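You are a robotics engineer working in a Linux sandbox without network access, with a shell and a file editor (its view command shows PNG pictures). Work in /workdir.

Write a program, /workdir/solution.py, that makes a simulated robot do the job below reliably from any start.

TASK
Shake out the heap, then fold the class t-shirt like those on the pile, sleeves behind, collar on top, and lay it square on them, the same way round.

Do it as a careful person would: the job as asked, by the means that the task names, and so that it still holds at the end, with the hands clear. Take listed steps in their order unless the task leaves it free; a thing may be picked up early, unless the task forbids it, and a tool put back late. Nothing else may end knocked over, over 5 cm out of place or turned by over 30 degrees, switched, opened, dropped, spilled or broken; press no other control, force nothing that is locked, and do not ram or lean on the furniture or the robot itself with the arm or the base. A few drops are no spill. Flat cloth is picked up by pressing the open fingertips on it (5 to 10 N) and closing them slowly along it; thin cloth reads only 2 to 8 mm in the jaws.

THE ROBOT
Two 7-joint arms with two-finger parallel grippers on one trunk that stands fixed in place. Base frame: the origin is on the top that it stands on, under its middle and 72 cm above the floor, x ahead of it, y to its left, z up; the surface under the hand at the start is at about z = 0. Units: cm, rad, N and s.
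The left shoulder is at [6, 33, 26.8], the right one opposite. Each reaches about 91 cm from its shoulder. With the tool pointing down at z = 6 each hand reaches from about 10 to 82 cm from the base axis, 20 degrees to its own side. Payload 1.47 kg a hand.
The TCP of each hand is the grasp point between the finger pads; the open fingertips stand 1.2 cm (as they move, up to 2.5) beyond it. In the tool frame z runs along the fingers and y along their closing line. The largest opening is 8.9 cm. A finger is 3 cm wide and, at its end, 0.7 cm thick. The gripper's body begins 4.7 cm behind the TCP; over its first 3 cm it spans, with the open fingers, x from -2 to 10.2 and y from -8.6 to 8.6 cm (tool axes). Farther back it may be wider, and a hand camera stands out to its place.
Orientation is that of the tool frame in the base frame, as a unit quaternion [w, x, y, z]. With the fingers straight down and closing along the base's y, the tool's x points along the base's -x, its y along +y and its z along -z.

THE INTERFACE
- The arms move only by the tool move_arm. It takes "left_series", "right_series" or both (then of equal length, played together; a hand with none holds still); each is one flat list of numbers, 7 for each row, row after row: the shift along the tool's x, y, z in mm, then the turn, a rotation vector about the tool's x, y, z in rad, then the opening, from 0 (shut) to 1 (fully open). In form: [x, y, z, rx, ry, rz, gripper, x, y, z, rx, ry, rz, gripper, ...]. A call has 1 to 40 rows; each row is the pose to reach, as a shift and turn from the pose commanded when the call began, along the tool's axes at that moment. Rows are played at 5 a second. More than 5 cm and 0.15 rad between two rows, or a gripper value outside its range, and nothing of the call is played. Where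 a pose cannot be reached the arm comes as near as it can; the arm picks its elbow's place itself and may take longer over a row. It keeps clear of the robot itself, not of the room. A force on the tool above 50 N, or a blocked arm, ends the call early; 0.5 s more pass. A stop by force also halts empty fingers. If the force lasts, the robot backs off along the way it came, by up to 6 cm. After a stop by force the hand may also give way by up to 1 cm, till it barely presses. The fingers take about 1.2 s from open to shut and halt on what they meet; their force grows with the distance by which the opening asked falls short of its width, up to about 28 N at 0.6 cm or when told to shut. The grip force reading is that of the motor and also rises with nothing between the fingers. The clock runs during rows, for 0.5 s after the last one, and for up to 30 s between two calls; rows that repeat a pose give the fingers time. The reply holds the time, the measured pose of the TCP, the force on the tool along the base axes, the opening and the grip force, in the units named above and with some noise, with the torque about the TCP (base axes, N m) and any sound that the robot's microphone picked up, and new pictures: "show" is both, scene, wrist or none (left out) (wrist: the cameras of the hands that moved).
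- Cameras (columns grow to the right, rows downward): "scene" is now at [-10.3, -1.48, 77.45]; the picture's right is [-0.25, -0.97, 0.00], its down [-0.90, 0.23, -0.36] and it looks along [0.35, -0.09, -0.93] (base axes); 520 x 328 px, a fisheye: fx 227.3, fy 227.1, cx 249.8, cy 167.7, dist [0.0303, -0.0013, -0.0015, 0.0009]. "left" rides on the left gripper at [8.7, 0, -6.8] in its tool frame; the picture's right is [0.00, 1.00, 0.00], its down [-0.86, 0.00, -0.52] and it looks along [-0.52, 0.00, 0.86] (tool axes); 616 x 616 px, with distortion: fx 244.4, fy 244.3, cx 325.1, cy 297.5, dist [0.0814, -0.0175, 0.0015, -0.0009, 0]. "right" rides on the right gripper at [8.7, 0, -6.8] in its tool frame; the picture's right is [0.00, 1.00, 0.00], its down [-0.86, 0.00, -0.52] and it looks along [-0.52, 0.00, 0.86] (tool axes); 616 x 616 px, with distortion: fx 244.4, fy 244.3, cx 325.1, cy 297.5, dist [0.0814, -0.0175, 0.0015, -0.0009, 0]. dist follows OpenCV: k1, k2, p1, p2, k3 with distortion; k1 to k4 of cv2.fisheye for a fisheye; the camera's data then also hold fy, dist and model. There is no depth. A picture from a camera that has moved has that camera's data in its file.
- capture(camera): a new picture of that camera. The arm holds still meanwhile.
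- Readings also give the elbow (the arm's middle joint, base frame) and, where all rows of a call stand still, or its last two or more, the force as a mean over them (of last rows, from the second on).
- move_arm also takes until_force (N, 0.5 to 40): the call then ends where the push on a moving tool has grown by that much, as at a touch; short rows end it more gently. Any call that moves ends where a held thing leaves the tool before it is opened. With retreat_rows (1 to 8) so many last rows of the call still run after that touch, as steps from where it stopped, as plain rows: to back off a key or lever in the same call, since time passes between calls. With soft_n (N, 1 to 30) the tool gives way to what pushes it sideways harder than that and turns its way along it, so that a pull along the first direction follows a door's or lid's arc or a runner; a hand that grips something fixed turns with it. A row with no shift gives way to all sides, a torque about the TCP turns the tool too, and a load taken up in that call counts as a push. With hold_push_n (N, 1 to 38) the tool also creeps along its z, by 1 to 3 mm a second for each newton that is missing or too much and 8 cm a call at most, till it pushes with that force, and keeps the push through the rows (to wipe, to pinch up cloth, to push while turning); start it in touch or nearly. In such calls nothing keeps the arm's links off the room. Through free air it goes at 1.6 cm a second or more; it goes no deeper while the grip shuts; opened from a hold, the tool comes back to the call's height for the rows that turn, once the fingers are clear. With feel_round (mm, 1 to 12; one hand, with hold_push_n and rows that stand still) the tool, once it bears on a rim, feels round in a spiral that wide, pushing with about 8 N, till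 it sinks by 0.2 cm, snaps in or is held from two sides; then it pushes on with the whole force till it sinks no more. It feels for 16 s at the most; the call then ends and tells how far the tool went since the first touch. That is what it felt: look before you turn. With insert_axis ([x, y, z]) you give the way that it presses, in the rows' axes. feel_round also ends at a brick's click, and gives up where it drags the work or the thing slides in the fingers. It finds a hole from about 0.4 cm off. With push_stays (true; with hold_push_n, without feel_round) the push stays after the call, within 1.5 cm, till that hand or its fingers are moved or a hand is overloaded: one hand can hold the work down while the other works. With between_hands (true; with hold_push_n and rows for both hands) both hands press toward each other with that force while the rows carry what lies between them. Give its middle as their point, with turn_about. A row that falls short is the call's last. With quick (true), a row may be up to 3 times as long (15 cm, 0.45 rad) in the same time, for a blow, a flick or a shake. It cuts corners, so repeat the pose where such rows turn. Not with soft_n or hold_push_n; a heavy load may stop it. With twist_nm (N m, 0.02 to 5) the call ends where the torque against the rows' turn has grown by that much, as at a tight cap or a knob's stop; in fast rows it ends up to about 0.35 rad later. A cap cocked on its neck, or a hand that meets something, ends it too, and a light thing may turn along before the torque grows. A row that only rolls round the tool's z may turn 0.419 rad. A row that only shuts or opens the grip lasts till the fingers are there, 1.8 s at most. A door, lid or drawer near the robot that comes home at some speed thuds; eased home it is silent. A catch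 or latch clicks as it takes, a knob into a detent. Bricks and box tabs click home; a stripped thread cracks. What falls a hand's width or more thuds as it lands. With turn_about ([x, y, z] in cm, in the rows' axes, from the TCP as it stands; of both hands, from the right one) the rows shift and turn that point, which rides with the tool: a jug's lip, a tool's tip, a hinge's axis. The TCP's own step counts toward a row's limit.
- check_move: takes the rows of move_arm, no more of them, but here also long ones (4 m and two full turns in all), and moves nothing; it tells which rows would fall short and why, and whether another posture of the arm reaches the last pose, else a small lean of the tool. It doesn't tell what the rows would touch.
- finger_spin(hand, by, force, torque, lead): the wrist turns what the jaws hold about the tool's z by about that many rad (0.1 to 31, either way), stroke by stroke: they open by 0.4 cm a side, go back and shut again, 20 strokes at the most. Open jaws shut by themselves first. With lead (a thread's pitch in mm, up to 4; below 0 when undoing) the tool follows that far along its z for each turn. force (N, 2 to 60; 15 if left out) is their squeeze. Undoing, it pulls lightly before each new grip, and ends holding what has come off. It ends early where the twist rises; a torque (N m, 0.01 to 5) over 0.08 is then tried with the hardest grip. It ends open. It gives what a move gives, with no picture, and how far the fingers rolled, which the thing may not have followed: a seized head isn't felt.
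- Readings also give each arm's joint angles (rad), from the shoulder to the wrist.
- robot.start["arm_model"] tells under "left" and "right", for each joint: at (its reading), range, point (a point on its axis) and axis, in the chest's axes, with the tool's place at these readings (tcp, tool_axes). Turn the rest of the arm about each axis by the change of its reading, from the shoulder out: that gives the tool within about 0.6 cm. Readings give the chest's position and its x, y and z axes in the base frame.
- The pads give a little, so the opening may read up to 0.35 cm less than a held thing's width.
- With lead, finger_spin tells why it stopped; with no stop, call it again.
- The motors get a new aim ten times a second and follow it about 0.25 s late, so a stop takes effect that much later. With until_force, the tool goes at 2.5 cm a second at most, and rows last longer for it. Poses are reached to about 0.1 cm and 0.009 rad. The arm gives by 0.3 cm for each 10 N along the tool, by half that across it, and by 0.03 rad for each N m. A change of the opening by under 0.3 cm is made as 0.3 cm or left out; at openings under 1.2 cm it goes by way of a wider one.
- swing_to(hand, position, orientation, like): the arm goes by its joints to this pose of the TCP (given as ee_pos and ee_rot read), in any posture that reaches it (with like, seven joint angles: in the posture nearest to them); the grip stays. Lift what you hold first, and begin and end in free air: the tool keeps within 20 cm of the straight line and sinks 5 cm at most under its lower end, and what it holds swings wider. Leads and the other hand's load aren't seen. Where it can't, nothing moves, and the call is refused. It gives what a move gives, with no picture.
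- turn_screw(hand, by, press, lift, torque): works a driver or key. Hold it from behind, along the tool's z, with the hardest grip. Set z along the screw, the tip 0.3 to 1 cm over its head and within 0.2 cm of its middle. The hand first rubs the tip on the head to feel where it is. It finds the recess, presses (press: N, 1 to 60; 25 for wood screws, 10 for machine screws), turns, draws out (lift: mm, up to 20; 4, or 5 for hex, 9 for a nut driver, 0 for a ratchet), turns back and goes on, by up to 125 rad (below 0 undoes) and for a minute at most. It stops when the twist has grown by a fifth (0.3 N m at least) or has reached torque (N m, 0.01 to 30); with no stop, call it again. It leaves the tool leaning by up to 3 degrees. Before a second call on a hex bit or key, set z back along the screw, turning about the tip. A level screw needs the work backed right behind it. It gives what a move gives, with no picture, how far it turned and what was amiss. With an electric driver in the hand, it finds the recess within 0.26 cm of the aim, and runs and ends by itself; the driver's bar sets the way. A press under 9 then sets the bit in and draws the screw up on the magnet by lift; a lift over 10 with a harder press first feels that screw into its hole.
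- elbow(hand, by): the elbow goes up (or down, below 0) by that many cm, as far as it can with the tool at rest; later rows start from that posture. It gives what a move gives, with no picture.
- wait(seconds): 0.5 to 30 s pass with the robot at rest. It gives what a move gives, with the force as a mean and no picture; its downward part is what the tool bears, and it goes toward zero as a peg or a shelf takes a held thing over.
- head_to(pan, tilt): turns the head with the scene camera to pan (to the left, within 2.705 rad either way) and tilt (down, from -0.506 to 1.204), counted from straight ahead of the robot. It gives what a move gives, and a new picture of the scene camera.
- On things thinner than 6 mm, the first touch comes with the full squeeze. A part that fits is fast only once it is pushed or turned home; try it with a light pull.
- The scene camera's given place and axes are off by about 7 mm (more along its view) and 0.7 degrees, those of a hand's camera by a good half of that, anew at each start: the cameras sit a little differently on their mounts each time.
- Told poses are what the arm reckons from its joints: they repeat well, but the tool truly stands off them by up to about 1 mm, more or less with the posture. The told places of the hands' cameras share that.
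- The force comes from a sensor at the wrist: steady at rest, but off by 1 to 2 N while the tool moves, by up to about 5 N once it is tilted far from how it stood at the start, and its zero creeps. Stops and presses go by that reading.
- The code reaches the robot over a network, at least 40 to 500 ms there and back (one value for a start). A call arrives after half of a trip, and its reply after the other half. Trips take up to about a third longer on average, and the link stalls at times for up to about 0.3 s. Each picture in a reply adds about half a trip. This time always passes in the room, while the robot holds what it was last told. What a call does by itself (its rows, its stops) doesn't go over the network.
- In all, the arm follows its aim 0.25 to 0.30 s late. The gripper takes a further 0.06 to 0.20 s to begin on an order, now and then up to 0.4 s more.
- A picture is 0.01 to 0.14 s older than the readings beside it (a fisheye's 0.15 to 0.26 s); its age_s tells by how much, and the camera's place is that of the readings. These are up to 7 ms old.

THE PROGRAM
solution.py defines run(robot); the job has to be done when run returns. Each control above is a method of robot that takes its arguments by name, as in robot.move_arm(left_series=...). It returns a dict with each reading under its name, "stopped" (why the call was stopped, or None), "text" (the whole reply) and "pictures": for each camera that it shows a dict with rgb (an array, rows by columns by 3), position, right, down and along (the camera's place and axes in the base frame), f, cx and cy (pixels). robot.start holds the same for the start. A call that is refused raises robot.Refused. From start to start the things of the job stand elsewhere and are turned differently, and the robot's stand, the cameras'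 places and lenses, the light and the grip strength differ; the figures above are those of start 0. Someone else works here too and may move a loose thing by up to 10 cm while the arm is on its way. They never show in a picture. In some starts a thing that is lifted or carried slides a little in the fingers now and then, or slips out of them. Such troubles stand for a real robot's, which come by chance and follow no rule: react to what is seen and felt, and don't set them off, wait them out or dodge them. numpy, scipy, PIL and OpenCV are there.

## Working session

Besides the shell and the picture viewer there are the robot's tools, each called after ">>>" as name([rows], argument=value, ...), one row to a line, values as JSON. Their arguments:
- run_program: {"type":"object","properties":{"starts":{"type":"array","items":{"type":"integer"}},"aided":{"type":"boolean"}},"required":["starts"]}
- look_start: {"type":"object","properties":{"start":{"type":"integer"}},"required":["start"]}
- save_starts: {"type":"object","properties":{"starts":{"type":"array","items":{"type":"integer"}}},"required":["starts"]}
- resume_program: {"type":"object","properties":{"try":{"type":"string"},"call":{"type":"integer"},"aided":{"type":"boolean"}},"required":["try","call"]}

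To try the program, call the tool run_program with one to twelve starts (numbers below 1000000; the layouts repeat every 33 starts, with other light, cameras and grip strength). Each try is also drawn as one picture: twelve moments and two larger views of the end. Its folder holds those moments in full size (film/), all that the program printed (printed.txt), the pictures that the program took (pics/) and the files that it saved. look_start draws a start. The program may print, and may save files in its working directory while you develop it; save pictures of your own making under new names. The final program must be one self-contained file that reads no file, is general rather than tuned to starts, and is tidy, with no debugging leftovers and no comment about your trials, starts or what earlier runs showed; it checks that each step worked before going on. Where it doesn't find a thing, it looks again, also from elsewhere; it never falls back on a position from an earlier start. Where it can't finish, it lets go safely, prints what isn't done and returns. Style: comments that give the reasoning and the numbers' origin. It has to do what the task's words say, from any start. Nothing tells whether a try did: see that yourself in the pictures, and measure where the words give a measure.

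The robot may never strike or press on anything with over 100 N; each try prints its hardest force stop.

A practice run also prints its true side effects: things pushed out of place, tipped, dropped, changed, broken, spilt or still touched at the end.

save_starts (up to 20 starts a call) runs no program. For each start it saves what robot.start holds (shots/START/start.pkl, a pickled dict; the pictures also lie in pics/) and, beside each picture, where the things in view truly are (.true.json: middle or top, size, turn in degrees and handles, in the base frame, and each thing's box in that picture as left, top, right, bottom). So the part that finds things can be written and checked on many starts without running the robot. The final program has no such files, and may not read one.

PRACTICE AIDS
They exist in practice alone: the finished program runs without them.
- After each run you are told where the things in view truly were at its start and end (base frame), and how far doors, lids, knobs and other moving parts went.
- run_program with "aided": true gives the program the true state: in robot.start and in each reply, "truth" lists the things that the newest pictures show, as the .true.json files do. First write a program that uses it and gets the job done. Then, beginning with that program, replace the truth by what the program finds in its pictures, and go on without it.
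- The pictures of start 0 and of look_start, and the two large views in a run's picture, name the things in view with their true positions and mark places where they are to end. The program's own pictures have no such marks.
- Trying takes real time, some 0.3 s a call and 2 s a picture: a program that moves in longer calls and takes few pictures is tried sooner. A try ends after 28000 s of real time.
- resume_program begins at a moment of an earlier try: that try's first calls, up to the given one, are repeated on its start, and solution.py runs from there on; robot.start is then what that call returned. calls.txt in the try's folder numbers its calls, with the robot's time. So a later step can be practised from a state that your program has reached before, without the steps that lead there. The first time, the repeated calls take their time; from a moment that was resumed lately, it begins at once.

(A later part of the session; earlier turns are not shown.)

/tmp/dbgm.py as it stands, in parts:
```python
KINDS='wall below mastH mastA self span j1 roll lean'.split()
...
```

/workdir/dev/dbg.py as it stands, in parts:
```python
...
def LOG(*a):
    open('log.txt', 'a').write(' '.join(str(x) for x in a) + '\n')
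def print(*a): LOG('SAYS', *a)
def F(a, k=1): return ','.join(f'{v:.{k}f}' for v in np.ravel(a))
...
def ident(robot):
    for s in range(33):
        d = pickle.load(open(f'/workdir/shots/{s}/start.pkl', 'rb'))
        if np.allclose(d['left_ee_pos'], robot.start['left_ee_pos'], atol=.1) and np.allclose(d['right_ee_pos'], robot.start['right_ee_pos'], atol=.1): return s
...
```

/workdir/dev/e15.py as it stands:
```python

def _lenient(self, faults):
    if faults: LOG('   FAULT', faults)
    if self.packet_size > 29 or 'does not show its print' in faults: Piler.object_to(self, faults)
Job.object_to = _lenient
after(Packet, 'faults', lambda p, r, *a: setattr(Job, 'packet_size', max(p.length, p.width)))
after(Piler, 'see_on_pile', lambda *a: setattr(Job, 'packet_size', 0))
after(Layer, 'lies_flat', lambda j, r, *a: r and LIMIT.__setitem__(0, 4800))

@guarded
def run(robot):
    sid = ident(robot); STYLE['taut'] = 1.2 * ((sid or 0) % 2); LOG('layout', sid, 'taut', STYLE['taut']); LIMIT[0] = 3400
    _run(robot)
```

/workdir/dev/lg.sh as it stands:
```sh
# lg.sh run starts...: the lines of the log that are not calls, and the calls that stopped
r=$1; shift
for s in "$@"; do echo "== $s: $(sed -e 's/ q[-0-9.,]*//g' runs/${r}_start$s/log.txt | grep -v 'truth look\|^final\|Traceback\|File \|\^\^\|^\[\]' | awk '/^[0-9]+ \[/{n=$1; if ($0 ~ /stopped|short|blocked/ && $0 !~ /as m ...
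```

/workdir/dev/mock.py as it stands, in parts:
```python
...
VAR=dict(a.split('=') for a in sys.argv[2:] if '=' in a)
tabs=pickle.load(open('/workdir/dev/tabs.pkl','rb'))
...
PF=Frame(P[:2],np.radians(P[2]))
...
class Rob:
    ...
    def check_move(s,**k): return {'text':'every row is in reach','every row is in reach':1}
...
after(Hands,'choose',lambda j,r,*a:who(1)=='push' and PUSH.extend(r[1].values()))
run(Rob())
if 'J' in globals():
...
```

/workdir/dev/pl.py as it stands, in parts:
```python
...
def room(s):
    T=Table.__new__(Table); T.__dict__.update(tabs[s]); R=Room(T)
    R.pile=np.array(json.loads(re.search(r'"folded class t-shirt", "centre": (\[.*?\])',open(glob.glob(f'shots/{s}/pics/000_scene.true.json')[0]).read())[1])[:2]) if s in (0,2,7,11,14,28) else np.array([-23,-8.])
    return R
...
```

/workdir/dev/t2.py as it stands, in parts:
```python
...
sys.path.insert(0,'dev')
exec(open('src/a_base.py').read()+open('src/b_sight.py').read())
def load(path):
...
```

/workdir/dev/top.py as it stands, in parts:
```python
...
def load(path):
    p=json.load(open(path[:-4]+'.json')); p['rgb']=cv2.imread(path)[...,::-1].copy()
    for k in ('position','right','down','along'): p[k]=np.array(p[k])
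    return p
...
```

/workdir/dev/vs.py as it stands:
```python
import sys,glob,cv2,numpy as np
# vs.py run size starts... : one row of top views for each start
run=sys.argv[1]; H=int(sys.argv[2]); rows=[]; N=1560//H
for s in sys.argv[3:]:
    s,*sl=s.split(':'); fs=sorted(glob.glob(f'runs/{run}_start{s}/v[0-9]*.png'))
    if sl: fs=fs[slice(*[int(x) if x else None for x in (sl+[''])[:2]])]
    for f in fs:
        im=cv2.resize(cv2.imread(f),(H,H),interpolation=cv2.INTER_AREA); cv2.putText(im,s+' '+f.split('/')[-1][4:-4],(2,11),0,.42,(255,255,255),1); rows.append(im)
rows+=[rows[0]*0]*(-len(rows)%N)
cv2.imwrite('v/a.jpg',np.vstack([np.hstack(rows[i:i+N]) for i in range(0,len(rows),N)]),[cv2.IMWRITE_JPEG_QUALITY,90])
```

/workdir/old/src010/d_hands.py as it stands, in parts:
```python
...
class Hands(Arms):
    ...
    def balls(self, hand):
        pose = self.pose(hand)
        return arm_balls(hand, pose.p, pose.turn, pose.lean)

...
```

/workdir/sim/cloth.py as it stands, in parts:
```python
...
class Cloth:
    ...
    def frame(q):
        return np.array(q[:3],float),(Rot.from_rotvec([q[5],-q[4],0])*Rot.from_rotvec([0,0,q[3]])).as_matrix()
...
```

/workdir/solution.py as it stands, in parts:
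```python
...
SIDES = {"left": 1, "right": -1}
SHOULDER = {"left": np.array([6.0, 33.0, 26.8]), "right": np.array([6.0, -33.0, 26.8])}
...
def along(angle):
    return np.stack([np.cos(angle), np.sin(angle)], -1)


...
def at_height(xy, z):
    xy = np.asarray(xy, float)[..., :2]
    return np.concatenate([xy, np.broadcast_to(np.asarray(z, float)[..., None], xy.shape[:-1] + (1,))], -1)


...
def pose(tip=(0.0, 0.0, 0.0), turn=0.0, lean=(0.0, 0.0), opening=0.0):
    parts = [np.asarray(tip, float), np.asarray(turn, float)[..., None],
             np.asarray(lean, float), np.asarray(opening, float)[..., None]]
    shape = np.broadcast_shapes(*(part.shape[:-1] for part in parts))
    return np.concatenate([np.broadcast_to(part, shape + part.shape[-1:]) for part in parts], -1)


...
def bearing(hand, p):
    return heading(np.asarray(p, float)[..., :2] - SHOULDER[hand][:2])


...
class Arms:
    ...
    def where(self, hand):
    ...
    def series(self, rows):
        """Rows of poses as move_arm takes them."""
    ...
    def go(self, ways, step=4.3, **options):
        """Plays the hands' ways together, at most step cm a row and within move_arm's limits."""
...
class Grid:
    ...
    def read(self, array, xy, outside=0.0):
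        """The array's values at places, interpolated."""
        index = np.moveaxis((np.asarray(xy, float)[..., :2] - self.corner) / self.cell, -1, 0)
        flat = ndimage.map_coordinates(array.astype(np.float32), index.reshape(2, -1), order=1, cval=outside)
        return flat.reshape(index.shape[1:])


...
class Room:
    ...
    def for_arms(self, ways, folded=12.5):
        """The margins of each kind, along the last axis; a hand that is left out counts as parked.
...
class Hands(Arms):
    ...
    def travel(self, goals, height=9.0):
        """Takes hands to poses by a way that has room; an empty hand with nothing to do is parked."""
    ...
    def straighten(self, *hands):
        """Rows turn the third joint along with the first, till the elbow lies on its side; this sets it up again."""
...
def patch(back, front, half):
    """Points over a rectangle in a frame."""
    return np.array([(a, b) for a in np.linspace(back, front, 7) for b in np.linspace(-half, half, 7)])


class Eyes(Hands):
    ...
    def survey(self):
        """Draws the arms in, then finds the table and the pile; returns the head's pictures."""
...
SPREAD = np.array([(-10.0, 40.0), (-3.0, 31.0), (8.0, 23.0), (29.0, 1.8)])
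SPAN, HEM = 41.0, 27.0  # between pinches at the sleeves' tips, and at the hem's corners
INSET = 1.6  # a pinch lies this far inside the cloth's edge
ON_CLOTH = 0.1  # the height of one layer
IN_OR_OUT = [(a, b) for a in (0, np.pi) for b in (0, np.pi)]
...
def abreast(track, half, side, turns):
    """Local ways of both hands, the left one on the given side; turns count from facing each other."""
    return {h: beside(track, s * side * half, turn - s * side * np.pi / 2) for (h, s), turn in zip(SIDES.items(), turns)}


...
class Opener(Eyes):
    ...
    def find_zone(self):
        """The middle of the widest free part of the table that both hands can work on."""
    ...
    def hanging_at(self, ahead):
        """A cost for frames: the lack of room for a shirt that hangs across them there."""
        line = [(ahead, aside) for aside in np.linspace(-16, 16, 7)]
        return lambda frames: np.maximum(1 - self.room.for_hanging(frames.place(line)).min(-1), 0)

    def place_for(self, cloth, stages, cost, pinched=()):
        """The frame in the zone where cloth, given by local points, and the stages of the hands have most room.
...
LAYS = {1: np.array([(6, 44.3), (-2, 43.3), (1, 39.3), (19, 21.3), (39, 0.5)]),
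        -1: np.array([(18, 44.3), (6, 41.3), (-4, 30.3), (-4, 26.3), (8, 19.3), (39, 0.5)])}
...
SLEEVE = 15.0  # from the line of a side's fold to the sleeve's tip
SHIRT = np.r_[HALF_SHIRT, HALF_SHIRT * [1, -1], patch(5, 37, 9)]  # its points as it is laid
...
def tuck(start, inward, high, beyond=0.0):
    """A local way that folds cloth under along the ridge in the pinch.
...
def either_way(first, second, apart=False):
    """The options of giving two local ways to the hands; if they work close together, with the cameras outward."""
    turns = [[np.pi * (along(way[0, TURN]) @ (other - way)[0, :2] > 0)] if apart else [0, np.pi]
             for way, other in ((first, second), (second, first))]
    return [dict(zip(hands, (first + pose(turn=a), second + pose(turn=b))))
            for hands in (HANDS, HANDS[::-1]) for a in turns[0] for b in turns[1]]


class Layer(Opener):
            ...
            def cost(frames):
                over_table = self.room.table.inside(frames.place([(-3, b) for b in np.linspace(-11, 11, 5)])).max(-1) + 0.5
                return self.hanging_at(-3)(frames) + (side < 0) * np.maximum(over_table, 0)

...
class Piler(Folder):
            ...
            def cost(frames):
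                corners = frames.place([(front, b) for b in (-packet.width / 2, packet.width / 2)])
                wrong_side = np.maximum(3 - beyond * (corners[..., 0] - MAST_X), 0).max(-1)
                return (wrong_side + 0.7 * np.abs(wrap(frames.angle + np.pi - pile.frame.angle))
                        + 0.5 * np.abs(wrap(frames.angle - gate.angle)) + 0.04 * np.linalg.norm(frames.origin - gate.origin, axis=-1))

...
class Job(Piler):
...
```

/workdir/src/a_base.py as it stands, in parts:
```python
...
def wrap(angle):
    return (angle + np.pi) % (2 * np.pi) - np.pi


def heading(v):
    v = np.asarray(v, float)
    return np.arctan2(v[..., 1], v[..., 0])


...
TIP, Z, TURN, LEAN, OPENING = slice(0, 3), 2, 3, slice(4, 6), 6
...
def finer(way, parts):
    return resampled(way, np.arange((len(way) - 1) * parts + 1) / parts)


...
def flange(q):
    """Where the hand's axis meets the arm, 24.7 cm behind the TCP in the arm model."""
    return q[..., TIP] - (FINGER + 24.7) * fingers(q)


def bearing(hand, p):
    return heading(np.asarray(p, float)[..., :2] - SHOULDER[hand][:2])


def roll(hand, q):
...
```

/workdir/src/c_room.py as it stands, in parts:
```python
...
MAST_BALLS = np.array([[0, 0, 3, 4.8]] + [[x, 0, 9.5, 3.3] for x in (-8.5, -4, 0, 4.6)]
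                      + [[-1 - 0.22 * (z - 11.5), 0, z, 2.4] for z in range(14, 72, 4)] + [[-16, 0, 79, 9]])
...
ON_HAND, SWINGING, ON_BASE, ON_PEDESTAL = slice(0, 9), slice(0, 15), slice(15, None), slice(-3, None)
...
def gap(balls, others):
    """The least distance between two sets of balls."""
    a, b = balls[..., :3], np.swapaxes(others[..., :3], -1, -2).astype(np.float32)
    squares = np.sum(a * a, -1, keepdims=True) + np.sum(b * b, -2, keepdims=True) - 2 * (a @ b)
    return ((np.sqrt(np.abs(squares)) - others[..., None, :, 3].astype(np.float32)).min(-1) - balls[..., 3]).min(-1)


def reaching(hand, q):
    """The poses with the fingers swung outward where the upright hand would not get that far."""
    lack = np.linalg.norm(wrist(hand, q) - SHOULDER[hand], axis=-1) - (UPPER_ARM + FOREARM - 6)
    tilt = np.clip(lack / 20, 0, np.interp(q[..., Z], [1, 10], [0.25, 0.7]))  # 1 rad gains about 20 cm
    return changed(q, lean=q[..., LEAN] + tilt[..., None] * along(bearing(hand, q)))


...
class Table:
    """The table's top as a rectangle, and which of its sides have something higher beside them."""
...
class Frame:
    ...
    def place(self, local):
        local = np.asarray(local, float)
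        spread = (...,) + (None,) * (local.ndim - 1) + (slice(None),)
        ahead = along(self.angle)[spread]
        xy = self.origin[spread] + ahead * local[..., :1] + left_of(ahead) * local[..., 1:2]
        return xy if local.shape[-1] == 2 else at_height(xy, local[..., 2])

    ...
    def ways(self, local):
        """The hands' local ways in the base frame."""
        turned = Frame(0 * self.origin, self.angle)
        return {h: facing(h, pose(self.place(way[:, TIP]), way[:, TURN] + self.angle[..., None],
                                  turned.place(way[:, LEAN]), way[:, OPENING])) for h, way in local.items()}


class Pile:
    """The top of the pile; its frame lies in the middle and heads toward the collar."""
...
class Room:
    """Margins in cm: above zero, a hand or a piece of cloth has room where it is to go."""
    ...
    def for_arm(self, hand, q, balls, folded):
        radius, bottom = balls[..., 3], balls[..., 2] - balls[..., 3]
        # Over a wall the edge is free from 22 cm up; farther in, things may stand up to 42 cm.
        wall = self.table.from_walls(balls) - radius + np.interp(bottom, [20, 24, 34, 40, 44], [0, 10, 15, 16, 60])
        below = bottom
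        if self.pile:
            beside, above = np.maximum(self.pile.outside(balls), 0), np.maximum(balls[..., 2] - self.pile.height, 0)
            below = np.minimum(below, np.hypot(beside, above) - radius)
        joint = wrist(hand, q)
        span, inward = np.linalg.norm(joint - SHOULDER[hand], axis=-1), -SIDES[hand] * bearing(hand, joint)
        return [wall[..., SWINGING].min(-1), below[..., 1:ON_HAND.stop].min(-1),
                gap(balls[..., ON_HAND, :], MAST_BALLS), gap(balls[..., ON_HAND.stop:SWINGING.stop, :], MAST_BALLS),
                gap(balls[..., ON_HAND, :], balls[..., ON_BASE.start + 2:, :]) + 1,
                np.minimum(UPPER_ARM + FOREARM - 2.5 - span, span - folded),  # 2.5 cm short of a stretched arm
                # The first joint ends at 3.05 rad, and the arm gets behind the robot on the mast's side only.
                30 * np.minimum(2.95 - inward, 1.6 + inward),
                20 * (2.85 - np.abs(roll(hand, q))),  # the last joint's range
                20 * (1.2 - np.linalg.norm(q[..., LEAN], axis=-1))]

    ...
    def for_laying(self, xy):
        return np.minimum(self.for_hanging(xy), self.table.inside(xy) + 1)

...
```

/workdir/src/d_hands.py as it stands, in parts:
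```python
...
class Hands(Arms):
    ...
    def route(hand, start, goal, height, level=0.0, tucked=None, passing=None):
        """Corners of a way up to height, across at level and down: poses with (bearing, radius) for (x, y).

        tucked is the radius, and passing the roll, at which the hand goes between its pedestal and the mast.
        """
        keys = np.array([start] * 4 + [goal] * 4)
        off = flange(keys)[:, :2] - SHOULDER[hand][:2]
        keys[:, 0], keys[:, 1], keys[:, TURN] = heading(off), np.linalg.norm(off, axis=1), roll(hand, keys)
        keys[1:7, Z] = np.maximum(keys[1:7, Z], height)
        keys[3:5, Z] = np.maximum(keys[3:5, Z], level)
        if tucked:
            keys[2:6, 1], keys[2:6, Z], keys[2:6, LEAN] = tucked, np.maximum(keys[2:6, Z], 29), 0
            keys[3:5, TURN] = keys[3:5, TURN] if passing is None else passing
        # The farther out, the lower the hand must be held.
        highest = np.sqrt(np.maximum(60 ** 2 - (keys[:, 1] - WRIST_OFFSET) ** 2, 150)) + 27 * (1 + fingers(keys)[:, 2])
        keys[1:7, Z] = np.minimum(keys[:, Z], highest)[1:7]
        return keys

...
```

```bash
cd /workdir; for s in 0 2 14; do grep -h '^final\|^bf\|^plan' runs/022_start$s/log.txt | cut -c1-260 | tr '\n' ';'; echo; bash dev/lg.sh 022 $s | cut -c1-900; done; grep -n 'SPREAD\b' old/src022/*.py | head; sed -n '/def plan_opening/,/def grips/p' old/src022/f_open.py; python3 dev/vs.py 022 150 0 2 14
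```

```text
final 1: -50.1,11.3 -9 -1.9 -1: -30.9,27.9 -87 0.8;
== 0: @10 pile 29.6,-9.4 -127.4 21.4,17.7,6.0 6.0 0.6;37 [768 t=94.5 c=12] follow<travel L 29.5,37.7,43.0,0.2,-0.0,-0.0 w2.96 F-0 R -46.7,10.6,46.3,-0.1,-0.5,0.3 w0.0 F0 stopped in row 12 (right hand): the held thing left the tool; the commanded pose is now the measured one ;@37 SETBACK the cloth is not in the right hand;78 [1605 t=185.6 c=15] spread<open_out L -12.3,24.5,2.4,-1.6,0.0,-0.0 w0.28 F0 R -11.7,-16.7,1.8,3.1,-0.0,-0.0 w0.24 F0 left hand out of reach, approached as far as the arm can: row 14 (row 14: the arm would meet the robot's body; short by 0.8 cm and 0.0 rad);@91 notflat 39.3,30.7 print 19 -12.8,0.6 16,15,15,15,15,15,14,13,12 16,15,16,15,15,15,18,19,14;@97 OVERTIME;
final 1: -50.1,12.7 -9 -2.2 -1: -30.9,27.9 -87 0.8;
== 2: @10 pile 30.2,-11.2 -126.9 21.4,17.6,5.6 7.0 0.6;73 [1269 t=168.8 c=14] follow<travel L -10.0,28.0,4.5,-3.6,0.1,-0.0 w3.04 F0 R -28.6,4.3,0.4,1.9,0.0,-0.0 w3.0 F0 left hand out of reach, approached as far as the arm can: row 9 (row 9: the arm would meet the robot's body; short by 4.0 cm and 0.0 rad);75 [1283 t=170.4 c=14] follow<travel L -10.0,28.0,4.5,-3.6,0.1,-0.0 w3.04 F0 R -28.6,4.2,0.4,1.9,0.0,-0.0 w3.0 F0 left hand out of reach, approached as far as the arm can: row 1 (row 1: the arm would meet the robot's body; short by 4.1 cm and 0.0 rad);@75 SETBACK a hand fell short of where it was sent;88 [1345 t=189.4 c=15] follow<travel L -11.1,27.6,3.1,-3.0,0.1,0.0 w4.03 F0 R -16.7,-25.1,42.9,2.8,0.0,-0.0 w3.0 F-0 left hand out of reach, approached as far as the arm can: row 2 (row 2: the arm would meet the robot's body; short by 2.7 cm and 0.0 rad);90 [1357 t=191.1 c=15] follow<trave
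final 1: -51.8,10.4 -3 -1.3 -1: -33.2,26.4 -84 1.1;
== 14: @10 pile 30.5,-9.0 -135.0 21.4,17.5,5.0 7.0 0.6;@60 room lay_by_hem lr 6 0.8 lean0 0.19;@74 notflat 40.6,30.3 print 0 15,15,15,15,15,14,14,13,13 15,15,15,15,15,15,21,23,19;@99 OVERTIME;
old/src022/f_open.py:8:SPREAD = np.array([(-2.0, 36.0), (28.0, 1.8)])  # 36 cm: from the sleeves' tips down to the hem
old/src022/f_open.py:64:            stages = [[abreast(finer(SPREAD, 2), SPAN / 2, side, turns) for turns in IN_OR_OUT],
old/src022/f_open.py:143:            wide = frame.ways(abreast(np.vstack([SPREAD[0] + 4, finer(SPREAD, 4)]), SPAN / 2, side, turns))
old/src022/f_open.py:145:                     for h, way in abreast(SPREAD[:1] + 4, apart / 2, side, turns).items()}
    def plan_opening(self):
        self.zone = self.find_zone()
        plans = []
        for side in (1, -1):
            stages = [[abreast(finer(SPREAD, 2), SPAN / 2, side, turns) for turns in IN_OR_OUT],
                      [abreast([(0, ON_CLOTH)], HEM / 2, side, turns) for turns in IN_OR_OUT]]
            plans.append((*self.place_for(np.r_[patch(-3, 14, 15), patch(14, 30, 22)], stages), side))
        frame, _, side = max(plans, key=lambda plan: plan[1])
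        self.spreading = frame, side
        self.drawing = {}
        for hand, s in SIDES.items():
            # Best drawn toward the side where the hand will be when the shirt is spread.
            toward = frame.angle + s * side * np.pi / 2
            stages = [[{hand: beside(finer(DRAW, 2), turn=turn)} for turn in QUARTERS],
                      [{hand: beside(DRAW[1:], turn=turn), OTHER[hand]: beside([(-6, ON_CLOTH), (1, ON_CLOTH)], turn=other)}
                       for turn in QUARTERS[::2] for other in QUARTERS[1::2]]]
            self.drawing[hand] = self.place_for(patch(-9, 32, 8), stages, lambda frames: np.abs(wrap(frames.angle - toward)))[0]

    def grips(self, hand, tip, outward, inset=INSET):
```

View /workdir/v/a.jpg

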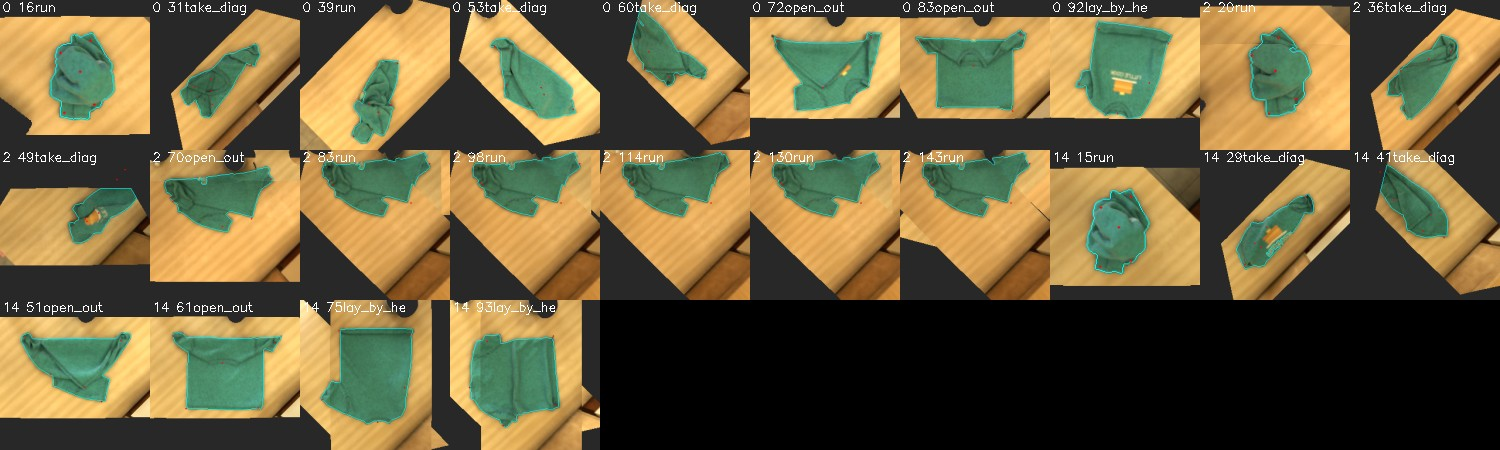

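```bash
cd /workdir; cat > dev/e16.py <<'P'

@guarded
def run(robot):
    j = Piler(robot); sid = ident(robot); j.survey(); j.travel({})
    h = {0: 'left', 2: 'right', 7: 'left', 11: 'right', 14: 'left', 28: 'left'}[sid]; s = SIDES[h]
    def P(b, r, z, rl=0.0, lean=(0, 0)):
        a = -s * b
        return pose(at_height(SHOULDER[h][:2] + r * along(a), z), a + rl, lean, 3.0)
    def ask(way, tag):
        r = robot.check_move(**j.series({h: np.array(way)})); LOG('CHK', tag, r['text'][:420].replace('\n', ' '))
    if sid in (0, 2):
        # real moves toward the mast from behind, a row for each 0.03 rad
        for z, r in ((16, 48), (16, 41), (6, 56), (28, 48), (36, 44), (3, 42)):
            try:
                j.travel({h: P(2.65, r, max(z, 10))}); j.straighten(h); j.go({h: P(2.6, r, z)[None]}); j.straighten(h)
                j.go({h: np.array([P(b, r, z) for b in np.arange(2.57, 2.0, -.03)])})
                q = j.where(h); LOG('REACHED', h, z, r, 'bearing', F(-s * bearing(h, q), 3), 'model', F(j.room.for_arms({h: q})), 'elbow', j.now[h + '_elbow'], j.now[h + '_joint angles'])
                j.go({h: P(2.65, r, z)[None]})
            except (Setback, robot.Refused) as e: LOG('FAIL', e)
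    if sid in (7, 11):
        for z, r in ((16, 48), (3, 42), (36, 44)):
            for rl in (1.5, -1.5):
                try:
                    j.travel({h: P(2.65, r, max(z, 10), rl)}); j.straighten(h); j.go({h: P(2.6, r, z, rl)[None]}); j.straighten(h)
                    j.go({h: np.array([P(b, r, z, rl) for b in np.arange(2.57, 2.0, -.03)])})
                    q = j.where(h); LOG('REACHED', h, z, r, rl, 'bearing', F(-s * bearing(h, q), 3), 'model', F(j.room.for_arms({h: q})), 'elbow', j.now[h + '_elbow'], j.now[h + '_joint angles'])
                    j.go({h: P(2.65, r, z, rl)[None]})
                except (Setback, robot.Refused) as e: LOG('FAIL', e)
    if sid in (14, 28):
        # past the first joint's end
        for z, r in ((8, 45), (8, 60), (8, 30)) if sid == 14 else ((40, 45), (25, 55), (8, 22)):
            try:
                j.travel({h: P(2.7, r, max(z, 10))}); j.straighten(h); j.go({h: P(2.7, r, z)[None]})
                for top in (3.1, 3.4, 3.7):
                    j.go({h: np.array([P(b, r, z) for b in np.linspace(top - .3, top, 4)])}); LOG('AT', z, r, top, 'elbow', j.now[h + '_elbow'])
                j.go({h: np.array([P(b, r, z) for b in np.linspace(3.7, 2.7, 8)])})
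            except (Setback, robot.Refused) as e: LOG('FAIL', e)
P
cat src/*.py dev/dbg.py dev/e16.py > solution.py
```

```text
(no output)
```

>>> run_program(starts=[0,2,7,11,14,28], aided=true)

```text
start 0: the program ran to its end; ended at 92 s after 48 calls; force stops 0; side effects: none; picture: runs/025_start0/film.png
truly, at the start (base frame, cm): teal class t-shirt middle [43.2, -37.4, 3.2], its own corners (two of the hem, then the upper outer ends) [[49.1, -32.0, 0.1], [44.0, -37.2, 0.1], [33.1, -32.9, 0.1], [52.3, -39.9, 0.1]], the middle of its top edge [35.3, -40.9, 0.5], 21% lying open; folded class t-shirt middle [29.6, -9.4, 5.2], turned 141.0 degrees; folded class t-shirt middle [29.7, -9.9, 3.1], turned 142.0 degrees; folded class t-shirt middle [29.1, -9.9, 1.0], turned 140.0 degrees
truly, at the end (base frame, cm): teal class t-shirt middle [43.2, -37.4, 3.2], its own corners (two of the hem, then the upper outer ends) [[49.1, -32.0, 0.1], [44.0, -37.2, 0.1], [33.1, -32.9, 0.1], [52.3, -39.9, 0.1]], the middle of its top edge [35.3, -40.9, 0.5], 21% lying open
truly, parts that move: flags drawer slides from 0 (shut) to 220 (open) mm: 0 at the start, 0 to 0 on the way, 0 at the end

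start 2: the program ran to its end; ended at 96 s after 48 calls; force stops 0; side effects: none; picture: runs/025_start2/film.png
truly, at the start (base frame, cm): teal class t-shirt middle [39.4, -45.2, 3.2], its own corners (two of the hem, then the upper outer ends) [[43.9, -38.6, 0.1], [40.1, -44.8, 0.1], [28.5, -43.0, 0.1], [48.8, -45.6, 0.1]], the middle of its top edge [32.4, -50.4, 0.5], 21% lying open; folded class t-shirt middle [29.7, -10.8, 5.2], turned 143.0 degrees; folded class t-shirt middle [29.9, -11.3, 3.1], turned 143.0 degrees; folded class t-shirt middle [29.3, -11.4, 1.0], turned 142.0 degrees
truly, at the end (base frame, cm): teal class t-shirt middle [39.4, -45.2, 3.2], its own corners (two of the hem, then the upper outer ends) [[43.9, -38.6, 0.1], [40.1, -44.8, 0.1], [28.5, -43.0, 0.1], [48.8, -45.6, 0.1]], the middle of its top edge [32.4, -50.4, 0.5], 21% lying open

start 7: the program ran to its end; ended at 111 s after 49 calls; force stops 0; side effects: none; picture: runs/025_start7/film.png
truly, at the start (base frame, cm): teal class t-shirt middle [36.9, -43.7, 3.2], its own corners (two of the hem, then the upper outer ends) [[41.4, -37.1, 0.1], [37.6, -43.3, 0.1], [26.1, -41.5, 0.1], [46.4, -44.0, 0.1]], the middle of its top edge [30.0, -48.9, 0.5], 20% lying open; folded class t-shirt middle [33.3, -6.2, 5.2], turned 124.0 degrees; folded class t-shirt middle [32.8, -5.7, 3.1], turned 124.0 degrees; folded class t-shirt middle [32.4, -5.7, 1.0], turned 123.0 degrees
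truly, at the end (base frame, cm): teal class t-shirt middle [36.9, -43.7, 3.2], its own corners (two of the hem, then the upper outer ends) [[41.4, -37.1, 0.1], [37.6, -43.3, 0.1], [26.1, -41.5, 0.1], [46.4, -44.0, 0.1]], the middle of its top edge [30.0, -48.9, 0.5], 20% lying open
truly, parts that move: flags drawer slides from 0 (shut) to 220 (open) mm: 0 at the start, 0 to 0 on the way, 0 at the end

start 11: the program ran to its end; ended at 103 s after 49 calls; force stops 0; side effects: none; picture: runs/025_start11/film.png
truly, at the start (base frame, cm): teal class t-shirt middle [41.8, -46.4, 3.2], its own corners (two of the hem, then the upper outer ends) [[48.6, -42.3, 0.1], [42.6, -46.4, 0.1], [32.8, -40.1, 0.1], [50.3, -50.6, 0.1]], the middle of its top edge [33.4, -48.4, 0.5], 20% lying open; folded class t-shirt middle [32.5, -5.8, 5.2], turned 127.0 degrees; folded class t-shirt middle [32.0, -5.4, 3.1], turned 127.0 degrees; folded class t-shirt middle [31.4, -5.3, 1.0], turned 126.0 degrees
truly, at the end (base frame, cm): teal class t-shirt middle [41.8, -46.4, 3.2], its own corners (two of the hem, then the upper outer ends) [[48.6, -42.3, 0.1], [42.6, -46.4, 0.1], [32.8, -40.1, 0.1], [50.3, -50.6, 0.1]], the middle of its top edge [33.4, -48.4, 0.5], 20% lying open
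truly, parts that move: flags drawer slides from 0 (shut) to 220 (open) mm: 0 at the start, 0 to 0 on the way, 0 at the end

start 14: the program ran to its end; ended at 61 s after 36 calls; force stops 0; side effects: none; picture: runs/025_start14/film.png
truly, at the start (base frame, cm): teal class t-shirt middle [41.9, -47.0, 3.2], its own corners (two of the hem, then the upper outer ends) [[48.0, -42.0, 0.1], [42.6, -46.9, 0.1], [32.1, -41.9, 0.1], [50.9, -50.0, 0.1]], the middle of its top edge [33.8, -50.1, 0.5], 21% lying open; folded class t-shirt middle [30.4, -9.6, 5.2], turned 134.0 degrees; folded class t-shirt middle [30.2, -9.7, 3.1], turned 135.0 degrees; folded class t-shirt middle [29.7, -9.6, 1.0], turned 133.0 degrees
truly, at the end (base frame, cm): teal class t-shirt middle [41.9, -47.0, 3.2], its own corners (two of the hem, then the upper outer ends) [[48.0, -42.0, 0.1], [42.6, -46.9, 0.1], [32.1, -41.9, 0.1], [50.9, -50.0, 0.1]], the middle of its top edge [33.8, -50.1, 0.5], 21% lying open; table drawer twelve middle [2.1, 94.5, -4.9], slid to 0.0 (shut 0.0, open 27.0)
truly, parts that move: pasta roller gap dial turns from 0 (shut) to 120 (open) degrees: 0 at the start, 0 to 0 on the way, 0 at the end; table drawer twelve slides from 0 (shut) to 270 (open) mm: 0 at the start, 0 to 0 on the way, 0 at the end

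start 28: the program ran to its end; ended at 67 s after 40 calls; force stops 0; side effects: none; picture: runs/025_start28/film.png
truly, at the start (base frame, cm): teal class t-shirt middle [38.0, -44.2, 3.2], its own corners (two of the hem, then the upper outer ends) [[43.9, -38.9, 0.1], [38.7, -44.0, 0.1], [28.0, -39.5, 0.1], [47.1, -46.8, 0.1]], the middle of its top edge [30.0, -47.6, 0.5], 21% lying open; folded class t-shirt middle [25.8, -6.6, 5.2], turned 113.0 degrees; folded class t-shirt middle [25.9, -6.5, 3.1], turned 114.0 degrees; folded class t-shirt middle [25.5, -6.4, 1.0], turned 113.0 degrees
truly, at the end (base frame, cm): teal class t-shirt middle [38.0, -44.2, 3.2], its own corners (two of the hem, then the upper outer ends) [[43.9, -38.9, 0.1], [38.7, -44.0, 0.1], [28.0, -39.5, 0.1], [47.1, -46.8, 0.1]], the middle of its top edge [30.0, -47.6, 0.5], 21% lying open
truly, parts that move: pasta roller gap dial turns from 0 (shut) to 120 (open) degrees: 0 at the start, 0 to 0 on the way, 0 at the end
```

```bash
cd /workdir; for s in 0 2 7 11; do grep 'REACHED\|FAIL' runs/025_start$s/log.txt | sed 's/REACHED //; s/model [0-9.]*,[0-9.-]*,/m /' | cut -c1-210; done; for s in 14 28; do grep -B1 '^AT\|FAIL' runs/025_start$s/log.txt | grep -v '^--' | sed -e 's/ R .* q[-0-9.,]*//; s/\[[0-9]* //; s/ c=[0-9]*\]//; s/left hand out of reach, approached as far as the arm can//; s/run<run//; s/,-*0.0,-*0.0 w[0-9.]* F-*[01]//' | paste - - | cut -c1-200; done
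```

```text
left 16 48 bearing 2.314 m 10.6,3.9,37.5,18.7,19.1,56.9,24.0,24.2 elbow [1.49, 27.02, 55.59] [1.96, 0.082, 0.363, 2.073, -0.035, 0.991, 0.021]
left 16 41 bearing 2.091 m -0.7,-2.7,30.6,24.8,25.7,57.0,24.0,16.7 elbow [-13.9, 39.8, 47.88] [0.571, -0.817, 1.288, 2.264, 0.817, 1.285, -0.641]
left 6 56 bearing 2.045 m 13.9,-4.5,44.5,13.7,27.1,57.0,24.0,11.1 elbow [-8.19, 20.3, 49.7] [2.566, 0.539, -0.59, 1.834, 0.379, 0.881, -0.248]
left 28 48 bearing 2.363 m 9.5,4.3,39.3,12.9,17.7,56.9,23.9,25.5 elbow [2.31, 29.31, 56.1] [2.442, -0.002, -0.08, 1.815, 0.003, 1.325, -0.005]
left 36 44 bearing 2.210 m 0.4,-2.6,36.9,10.8,22.3,57.0,23.9,20.1 elbow [-16.8, 35.4, 45.81] [0.304, -0.956, 1.044, 1.628, 0.871, 1.958, -0.705]
left 3 42 bearing 2.226 m 2.1,3.3,30.5,22.0,21.8,57.0,23.9,22.8 elbow [-0.01, 25.69, 54.98] [2.297, 0.145, -0.07, 2.431, 0.024, 0.564, -0.016]
right 16 48 bearing 2.323 m 10.9,4.2,37.5,18.8,18.8,57.0,24.0,24.6 elbow [1.69, -26.81, 55.61] [1.841, 0.086, 0.494, 2.075, -0.049, 0.99, 0.037]
right 16 41 bearing 2.091 m -0.8,-2.8,30.6,24.9,25.8,57.0,23.9,16.6 elbow [-14.79, -39.91, 46.9] [0.55, -0.866, 1.286, 2.258, 0.853, 1.325, -0.672]
right 6 56 bearing 2.058 m 14.1,-4.3,44.6,13.5,26.8,56.9,23.9,11.7 elbow [-8.12, -20.2, 49.69] [2.55, 0.538, -0.56, 1.831, 0.367, 0.878, -0.246]
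right 28 48 bearing 2.366 m 9.7,4.5,39.3,12.9,17.5,56.9,23.9,25.7 elbow [2.19, -29.28, 56.09] [2.436, 0.002, -0.068, 1.81, -0.002, 1.332, 0.007]
right 36 44 bearing 2.205 m 0.2,-2.6,36.8,10.9,22.3,56.8,23.9,20.0 elbow [-16.41, -35.7, 46.2] [0.323, -0.939, 1.049, 1.639, 0.852, 1.937, -0.686]
right 3 42 bearing 2.238 m 2.5,3.8,30.6,22.1,21.3,57.0,23.9,23.3 elbow [0.4, -25.52, 55.1] [2.178, 0.143, 0.059, 2.429, -0.023, 0.569, 0.016]
left 16 48 1.5 bearing 2.316 m 10.6,3.9,33.6,18.8,19.0,27.0,24.0,21.2 elbow [1.71, 26.91, 55.59] [1.883, 0.084, 0.442, 2.077, -0.038, 0.988, 1.531]
left 16 48 -1.5 bearing 2.298 m 10.2,3.5,33.6,18.8,19.5,27.1,23.9,25.5 elbow [0.7, 27.72, 55.58] [2.475, 0.079, -0.178, 2.072, 0.009, 0.991, -1.503]
left 3 42 1.5 bearing 2.210 m 1.2,2.8,28.5,21.8,22.2,26.9,23.9,20.2 elbow [-0.89, 26.61, 54.97] [2.609, 0.15, -0.393, 2.436, 0.106, 0.564, 1.426]
left 3 42 -1.5 bearing 2.209 m 2.7,2.9,28.7,22.1,22.2,27.1,24.0,22.7 elbow [-0.9, 26.29, 55.0] [2.559, 0.155, -0.344, 2.428, 0.094, 0.569, -1.567]
left 36 44 1.5 bearing 2.211 m 0.5,-2.6,34.1,10.7,22.2,26.9,23.9,17.2 elbow [-16.71, 35.41, 45.91] [0.305, -0.953, 1.049, 1.625, 0.864, 1.962, 0.803]
left 36 44 -1.5 bearing 2.179 m -0.3,-3.7,34.1,10.9,23.3,27.0,23.8,21.9 elbow [-20.0, 31.5, 41.19] [0.103, -1.171, 0.908, 1.604, 1.066, 2.161, -2.328]
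right 16 48 1.5 bearing 2.323 m 10.8,4.2,33.5,18.9,18.8,27.0,23.9,26.6 elbow [1.82, -26.81, 55.6] [1.806, 0.084, 0.527, 2.079, -0.049, 0.988, -1.461]
right 16 48 -1.5 bearing 2.320 m 10.6,4.0,33.6,18.9,19.0,27.1,23.8,21.3 elbow [1.62, -27.11, 55.62] [1.953, 0.079, 0.372, 2.079, -0.03, 0.984, 1.518]
right 3 42 1.5 bearing 2.209 m 2.7,2.8,28.6,22.0,22.2,27.1,24.0,22.7 elbow [-1.09, -26.61, 55.0] [2.627, 0.155, -0.41, 2.428, 0.112, 0.576, -1.578]
right 3 42 -1.5 bearing 2.207 m 1.2,2.7,28.6,21.8,22.4,27.0,23.8,20.1 elbow [-0.89, -26.6, 55.1] [2.609, 0.148, -0.396, 2.436, 0.117, 0.564, 1.412]
right 36 44 1.5 bearing 2.223 m 0.8,-2.1,34.1,10.8,21.7,26.9,23.9,24.1 elbow [-14.7, -36.61, 47.9] [0.398, -0.853, 1.093, 1.642, 0.775, 1.873, -2.145]
right 36 44 -1.5 bearing 2.210 m 0.5,-2.6,34.1,10.8,22.3,27.0,23.9,17.1 elbow [-17.1, -35.08, 45.39] [0.288, -0.976, 1.037, 1.625, 0.885, 1.977, 0.784]
22 t=41.6  L -38.8,31.2,8.1,-3.1 q2.3,0.2,0.8,2.3,-0.2,0.8,0.1  	AT 8 45 3.1 elbow [-2.31, 29.37, 55.2]
23 t=43.7  L -37.6,44.4,7.9,2.9 q2.5,0.2,0.9,2.3,-0.2,0.8,0.2  	AT 8 45 3.4 elbow [-3.31, 31.2, 55.0]
24 t=50.4  L -37.6,44.5,7.9,-1.1 q2.1,1.7,1.9,2.2,-1.5,1.9,-3.1  : row 30 (row 30: joint 7 at its end (1 is at the shoulder); short by 0.0 cm and 0.052 rad)	FAIL row 1 steps farther than a row can; no
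30 t=59.4 follow<travel L -10.7,77.6,9.1,-1.3,-0.0,0.0 w2.96 F-2 q3.0,0.9,1.5,2.1,-1.0,1.2,-2.6  : row 1 (row 1: joint 1 at its end (1 is at the shoulder); short by 1.2 cm and 0.017 rad)	FAIL a hand f
32 t=61.1 follow<travel L -10.5,77.7,9.2,-1.3 q3.0,1.0,1.6,2.1,-1.1,1.3,-2.5  : row 1 (row 1: joint 1 at its end (1 is at the shoulder); short by 4.8 cm and 0.035 rad)	FAIL a hand falls short of where
25 t=45.9  L -39.0,31.1,39.9,-3.1 q2.4,-0.1,0.7,1.5,0.0,1.7,-0.0  	AT 40 45 3.1 elbow [1.9, 33.79, 56.3]
26 t=48.0  L -37.4,44.5,40.0,2.9 q2.5,-0.1,0.9,1.5,0.0,1.7,-0.0  	AT 40 45 3.4 elbow [2.19, 35.2, 56.19]
27 t=53.4  L -37.5,44.5,40.0,-0.2 q2.9,-0.0,0.5,1.5,0.0,1.7,-3.1  : row 24 (row 24: joint 7 at its end (1 is at the shoulder); short by 0.0 cm and 0.175 rad)	FAIL row 1 steps farther than a row can; n
33 t=65.5 follow<travel L 54.6,43.5,32.8,-1.4 q3.1,-1.7,0.1,1.6,2.7,3.0,-1.9  : row 1 (row 1: the arm would meet the robot's body; short by 1.7 cm and 0.017 rad)	FAIL a hand falls short of where it is
35 t=67.2 follow<travel L 54.6,43.5,32.8,-1.4 q3.1,-1.7,0.1,1.6,2.7,3.0,-1.9  : row 1 (row 1: the arm would meet the robot's body; short by 4.5 cm and 0.0 rad)	FAIL a hand falls short of where it is s
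```

```bash
cd /workdir; python3 - <<'P'
def sub(p,a,b):
    s=open(p).read(); assert a in s,(p,a); open(p,'w').write(s.replace(a,b))
sub('src/a_base.py','''def bearing(hand, p):
    return heading(np.asarray(p, float)[..., :2] - SHOULDER[hand][:2])
''','''def bearing(hand, p):
    """The heading from a shoulder; an arm gets behind the robot on the mast's side, so it counts on round that way."""
    return wrap(heading(np.asarray(p, float)[..., :2] - SHOULDER[hand][:2]) + SIDES[hand]) - SIDES[hand]
''')
sub('src/c_room.py','''                # The first joint ends at 3.05 rad, and the arm gets behind the robot on the mast's side only.
                30 * np.minimum(2.95 - inward, 1.6 + inward),''','''                30 * np.minimum(3.5 - inward, 1.6 + inward),  # the first joint ends at 3.05 rad, the third helps it on''')
sub('src/c_room.py','''gap(balls[..., ON_HAND.stop:SWINGING.stop, :], MAST_BALLS),''','''gap(balls[..., ON_HAND.stop:SWINGING.stop, :], MAST_BALLS) - 4,''')
sub('src/d_hands.py','keys[:, 0], keys[:, 1], keys[:, TURN] = heading(off), np','keys[:, 0], keys[:, 1], keys[:, TURN] = bearing(hand, flange(keys)), np')
P
cat src/*.py dev/dbg.py dev/e15.py /tmp/dbgm.py > solution.py
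cat > dev/xp.py <<'P'
import sys
src=open('/workdir/dev/mock.py').read().split('run(Rob())')[0]
exec(src)
import builtins; pr=builtins.print
j=Job(Rob()); j.room=Room(Table(None)); j.room.pile=Pile(PF,21.2,17.4,6.2); j.zone=j.find_zone(); pr('zone',j.zone)
def limiting(frame,stages):
    out=[]
    for options in stages:
        ms=[j.room.for_arms({h: reaching(h, way) for h, way in frame.ways(o).items()}) for o in options]
        k=np.argmax([m.min() for m in ms]); m=ms[k]; names=[h[0]+k_ for h in options[k] for k_ in KINDS]+['arms']*2
        r,c=np.unravel_index(np.argmin(m),m.shape); out.append(f'{names[c]}@{r}:{m.min():.1f}')
    return ' '.join(out)
def table(name,cloth,stages,cost,pinched,bins=range(0,360,30)):
    for b in bins:
        c=lambda fr: cost(fr)+50*np.maximum(np.abs(wrap(fr.angle-np.radians(b)))-np.radians(16),0)
        f,m=j.place_for(cloth,stages,c,pinched)
        if m-cost(f)>-6.5: pr(name,b,F(f.origin,0),F(np.degrees(wrap(f.angle)),0),'m',F(m),'cost',F(cost(f)),'cloth',F(j.room.for_laying(f.place(cloth)).min()+1),limiting(f,stages))
half=8.7
folds = [either_way(*(tuck((a, s * half), (0, -s), SLEEVE)[[0, 4]] for a in (3.5, 38))) for s in (1, -1)]
folds.append(either_way(*(tuck((22, s * (half - 2.3)), (-1, 0), 19)[[0, 4]] for s in (1, -1)), apart=True))
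pinched = [(a, s * b) for a, b in ((4.5, half), (39, HEM / 2)) for s in (1, -1)]
if 'L' in VAR:
  for side in (1,-1):
    table(f'L{side}',SHIRT,[[abreast(finer(LAYS[1],2), HEM / 2, side, turns) for turns in IN_OR_OUT]]+folds*int(VAR['L']),j.hanging_at(-3),pinched)
if 'S' in VAR:
  for side in (1,-1):
   for at_hem in (1,-1):
    stages = [[abreast(finer(SPREAD,2), SPAN / 2, side, turns) for turns in IN_OR_OUT],[abreast([(INSET, ON_CLOTH)], HEM / 2, at_hem, turns) for turns in IN_OR_OUT]]
    table(f'S{side} hem{at_hem}',np.r_[patch(-3, 15, 15), patch(15, 31, 22)],stages,j.hanging_at(-8),[(a, s * b) for a, b in ((1, HEM / 2), (28, SPAN / 2)) for s in (1, -1)])
P
export OMP_NUM_THREADS=1; (python3 dev/xp.py 0 L=1 > /tmp/o1 2>&1 &  python3 dev/xp.py 2 S=1 > /tmp/o2 2>&1; wait); cat /tmp/o1 /tmp/o2; python3 -c "
import pickle;print(pickle.load(open('/workdir/dev/tabs.pkl','rb'))[0])"
```

```text
zone [-38.   6.]
L1 0 -53,13 -6 m -1.8 cost 0.0 cloth 4.9 rmastH@8:-1.6 lmastA@1:-1.8 lmastA@0:-1.8 arms@0:0.9
L1 240 -29,30 -105 m -5.8 cost 0.0 cloth 3.9 rwall@8:-5.8 rwall@1:3.4 rwall@0:-0.8 rmastA@1:-5.4
L1 270 -29,29 -96 m -5.1 cost 0.0 cloth 4.4 lmastA@8:-5.1 rwall@1:5.0 rwall@0:-0.2 rmastA@1:-5.0
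L1 300 -51,19 -45 m -3.6 cost 0.0 cloth 1.0 rspan@2:-3.6 rmastA@0:-0.3 rmastA@1:-0.4 lroll@0:-2.0
L1 330 -50,19 -15 m -2.1 cost 0.0 cloth 3.8 lspan@8:-2.0 lmastA@1:-2.0 lmastA@0:-2.1 rmastA@0:-0.1
L-1 90 -23,-7 105 m -6.1 cost 0.0 cloth -3.9 lmastA@2:-6.1 rmastA@1:-2.0 rmastH@0:-3.7 lmastA@1:-5.6
L-1 120 -23,-7 105 m -6.1 cost 0.0 cloth -3.9 lmastA@2:-6.1 rmastA@1:-2.0 rmastH@0:-3.7 lmastA@1:-5.6
L-1 150 -16,2 162 m -2.9 cost 0.0 cloth 3.8 rmastA@0:-2.9 arms@0:-2.0 arms@1:-2.8 rmastA@1:-0.8
L-1 180 -16,3 165 m -3.4 cost 0.0 cloth 3.3 rmastA@0:-3.4 lmastA@0:-1.9 lmastA@1:-2.6 rmastA@1:-1.5
L-1 270 -22,17 -87 m -6.1 cost 0.0 cloth -6.1 rmastA@5:-5.9 rspan@0:1.0 rwall@0:-0.9 lmastA@0:-5.6
zone [-38.   8.]
S1 hem1 0 -48,19 -6 m 3.1 cost 0.0 cloth 8.1 rmastA@6:3.1 rwall@0:3.6
S1 hem1 30 -52,15 15 m -2.0 cost 0.0 cloth 5.5 rmastA@6:-2.0 rwall@0:1.2
S1 hem1 60 -27,2 63 m -4.1 cost 0.0 cloth -2.5 rmastA@5:-4.1 rmastH@0:-2.6
S1 hem1 90 -28,-2 78 m -5.3 cost 0.0 cloth 0.0 rmastA@5:-5.3 rmastH@0:-1.9
S1 hem1 240 -27,19 -120 m -6.5 cost 0.0 cloth 2.3 rmastA@0:-6.5 rmastA@0:-1.7
S1 hem1 300 -36,21 -45 m -0.3 cost 0.0 cloth 0.7 lspan@6:-0.3 rspan@0:3.5
S1 hem1 330 -48,17 -15 m 1.1 cost 0.0 cloth 7.0 lspan@6:1.1 rwall@0:1.9
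S1 hem-1 0 -45,18 -15 m -2.5 cost 0.0 cloth 6.9 lspan@6:-1.6 rspan@0:-2.5
S1 hem-1 30 -27,8 45 m -5.1 cost 0.0 cloth -3.4 rmastH@4:-5.1 arms@0:-4.8
S1 hem-1 60 -28,2 60 m -4.4 cost 0.0 cloth -2.2 rmastA@5:-4.4 lmastA@0:-4.3
S1 hem-1 90 -28,-2 78 m -5.3 cost 0.0 cloth 0.0 rmastA@5:-5.3 lmastA@0:-5.2
S1 hem-1 300 -43,16 -45 m -4.7 cost 0.0 cloth 1.6 rwall@6:-4.7 rmastA@0:-4.7
S1 hem-1 330 -46,18 -18 m -2.3 cost 0.0 cloth 8.2 lspan@6:-0.8 arms@0:-2.3
S-1 hem1 60 -26,-2 72 m -5.6 cost 0.0 cloth -5.5 lspan@6:-5.6 rmastH@0:-3.4
S-1 hem1 90 -25,-6 105 m -3.5 cost 0.0 cloth -2.8 lmastH@3:-3.5 rmastA@0:-3.2
S-1 hem1 120 -25,-6 105 m -3.5 cost 0.0 cloth -2.8 lmastH@3:-3.5 rmastA@0:-3.2
S-1 hem1 150 -30,0 135 m -4.7 cost 0.0 cloth 0.0 rwall@6:-4.7 rmastA@0:-4.7
S-1 hem1 210 -21,12 -138 m -4.4 cost 0.0 cloth -3.8 rwall@6:-3.8 rmastA@0:-4.4
S-1 hem1 240 -21,14 -129 m -4.0 cost 0.0 cloth -0.5 rmastH@3:-4.0 rmastA@0:-3.8
S-1 hem1 270 -22,17 -105 m -5.8 cost 0.0 cloth -2.8 lwall@6:-5.8 rmastA@0:-1.6
S-1 hem-1 60 -27,-3 75 m -6.0 cost 0.0 cloth -4.3 lmastA@3:-5.8 lmastA@0:-6.0
S-1 hem-1 90 -26,-2 102 m -3.9 cost 0.0 cloth -3.5 lmastH@3:-3.9 lmastH@0:-2.7
S-1 hem-1 120 -18,7 135 m 1.9 cost 0.1 cloth 6.5 lj1@6:2.0 lspan@0:1.9
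S-1 hem-1 150 -20,8 144 m 3.0 cost 0.0 cloth 7.8 rwall@6:3.0 lspan@0:3.3
S-1 hem-1 180 -21,16 165 m -1.4 cost 0.0 cloth 5.0 rmastA@0:-1.4 rmastA@0:0.5
S-1 hem-1 210 -20,16 -153 m -4.5 cost 0.1 cloth 1.3 rmastH@1:-4.4 rmastA@0:-4.5
S-1 hem-1 240 -23,11 -132 m -4.5 cost 0.0 cloth -2.3 rwall@6:-4.5 rmastA@0:-3.7
{'normals': array([[ 0.69670671,  0.71735609],
       [-0.71735609,  0.69670671],
       [-0.69670671, -0.71735609],
       [ 0.71735609, -0.69670671]]), 'limits': array([36.5, 68.5, 44. , 81.5]), 'walls': [2]}
```

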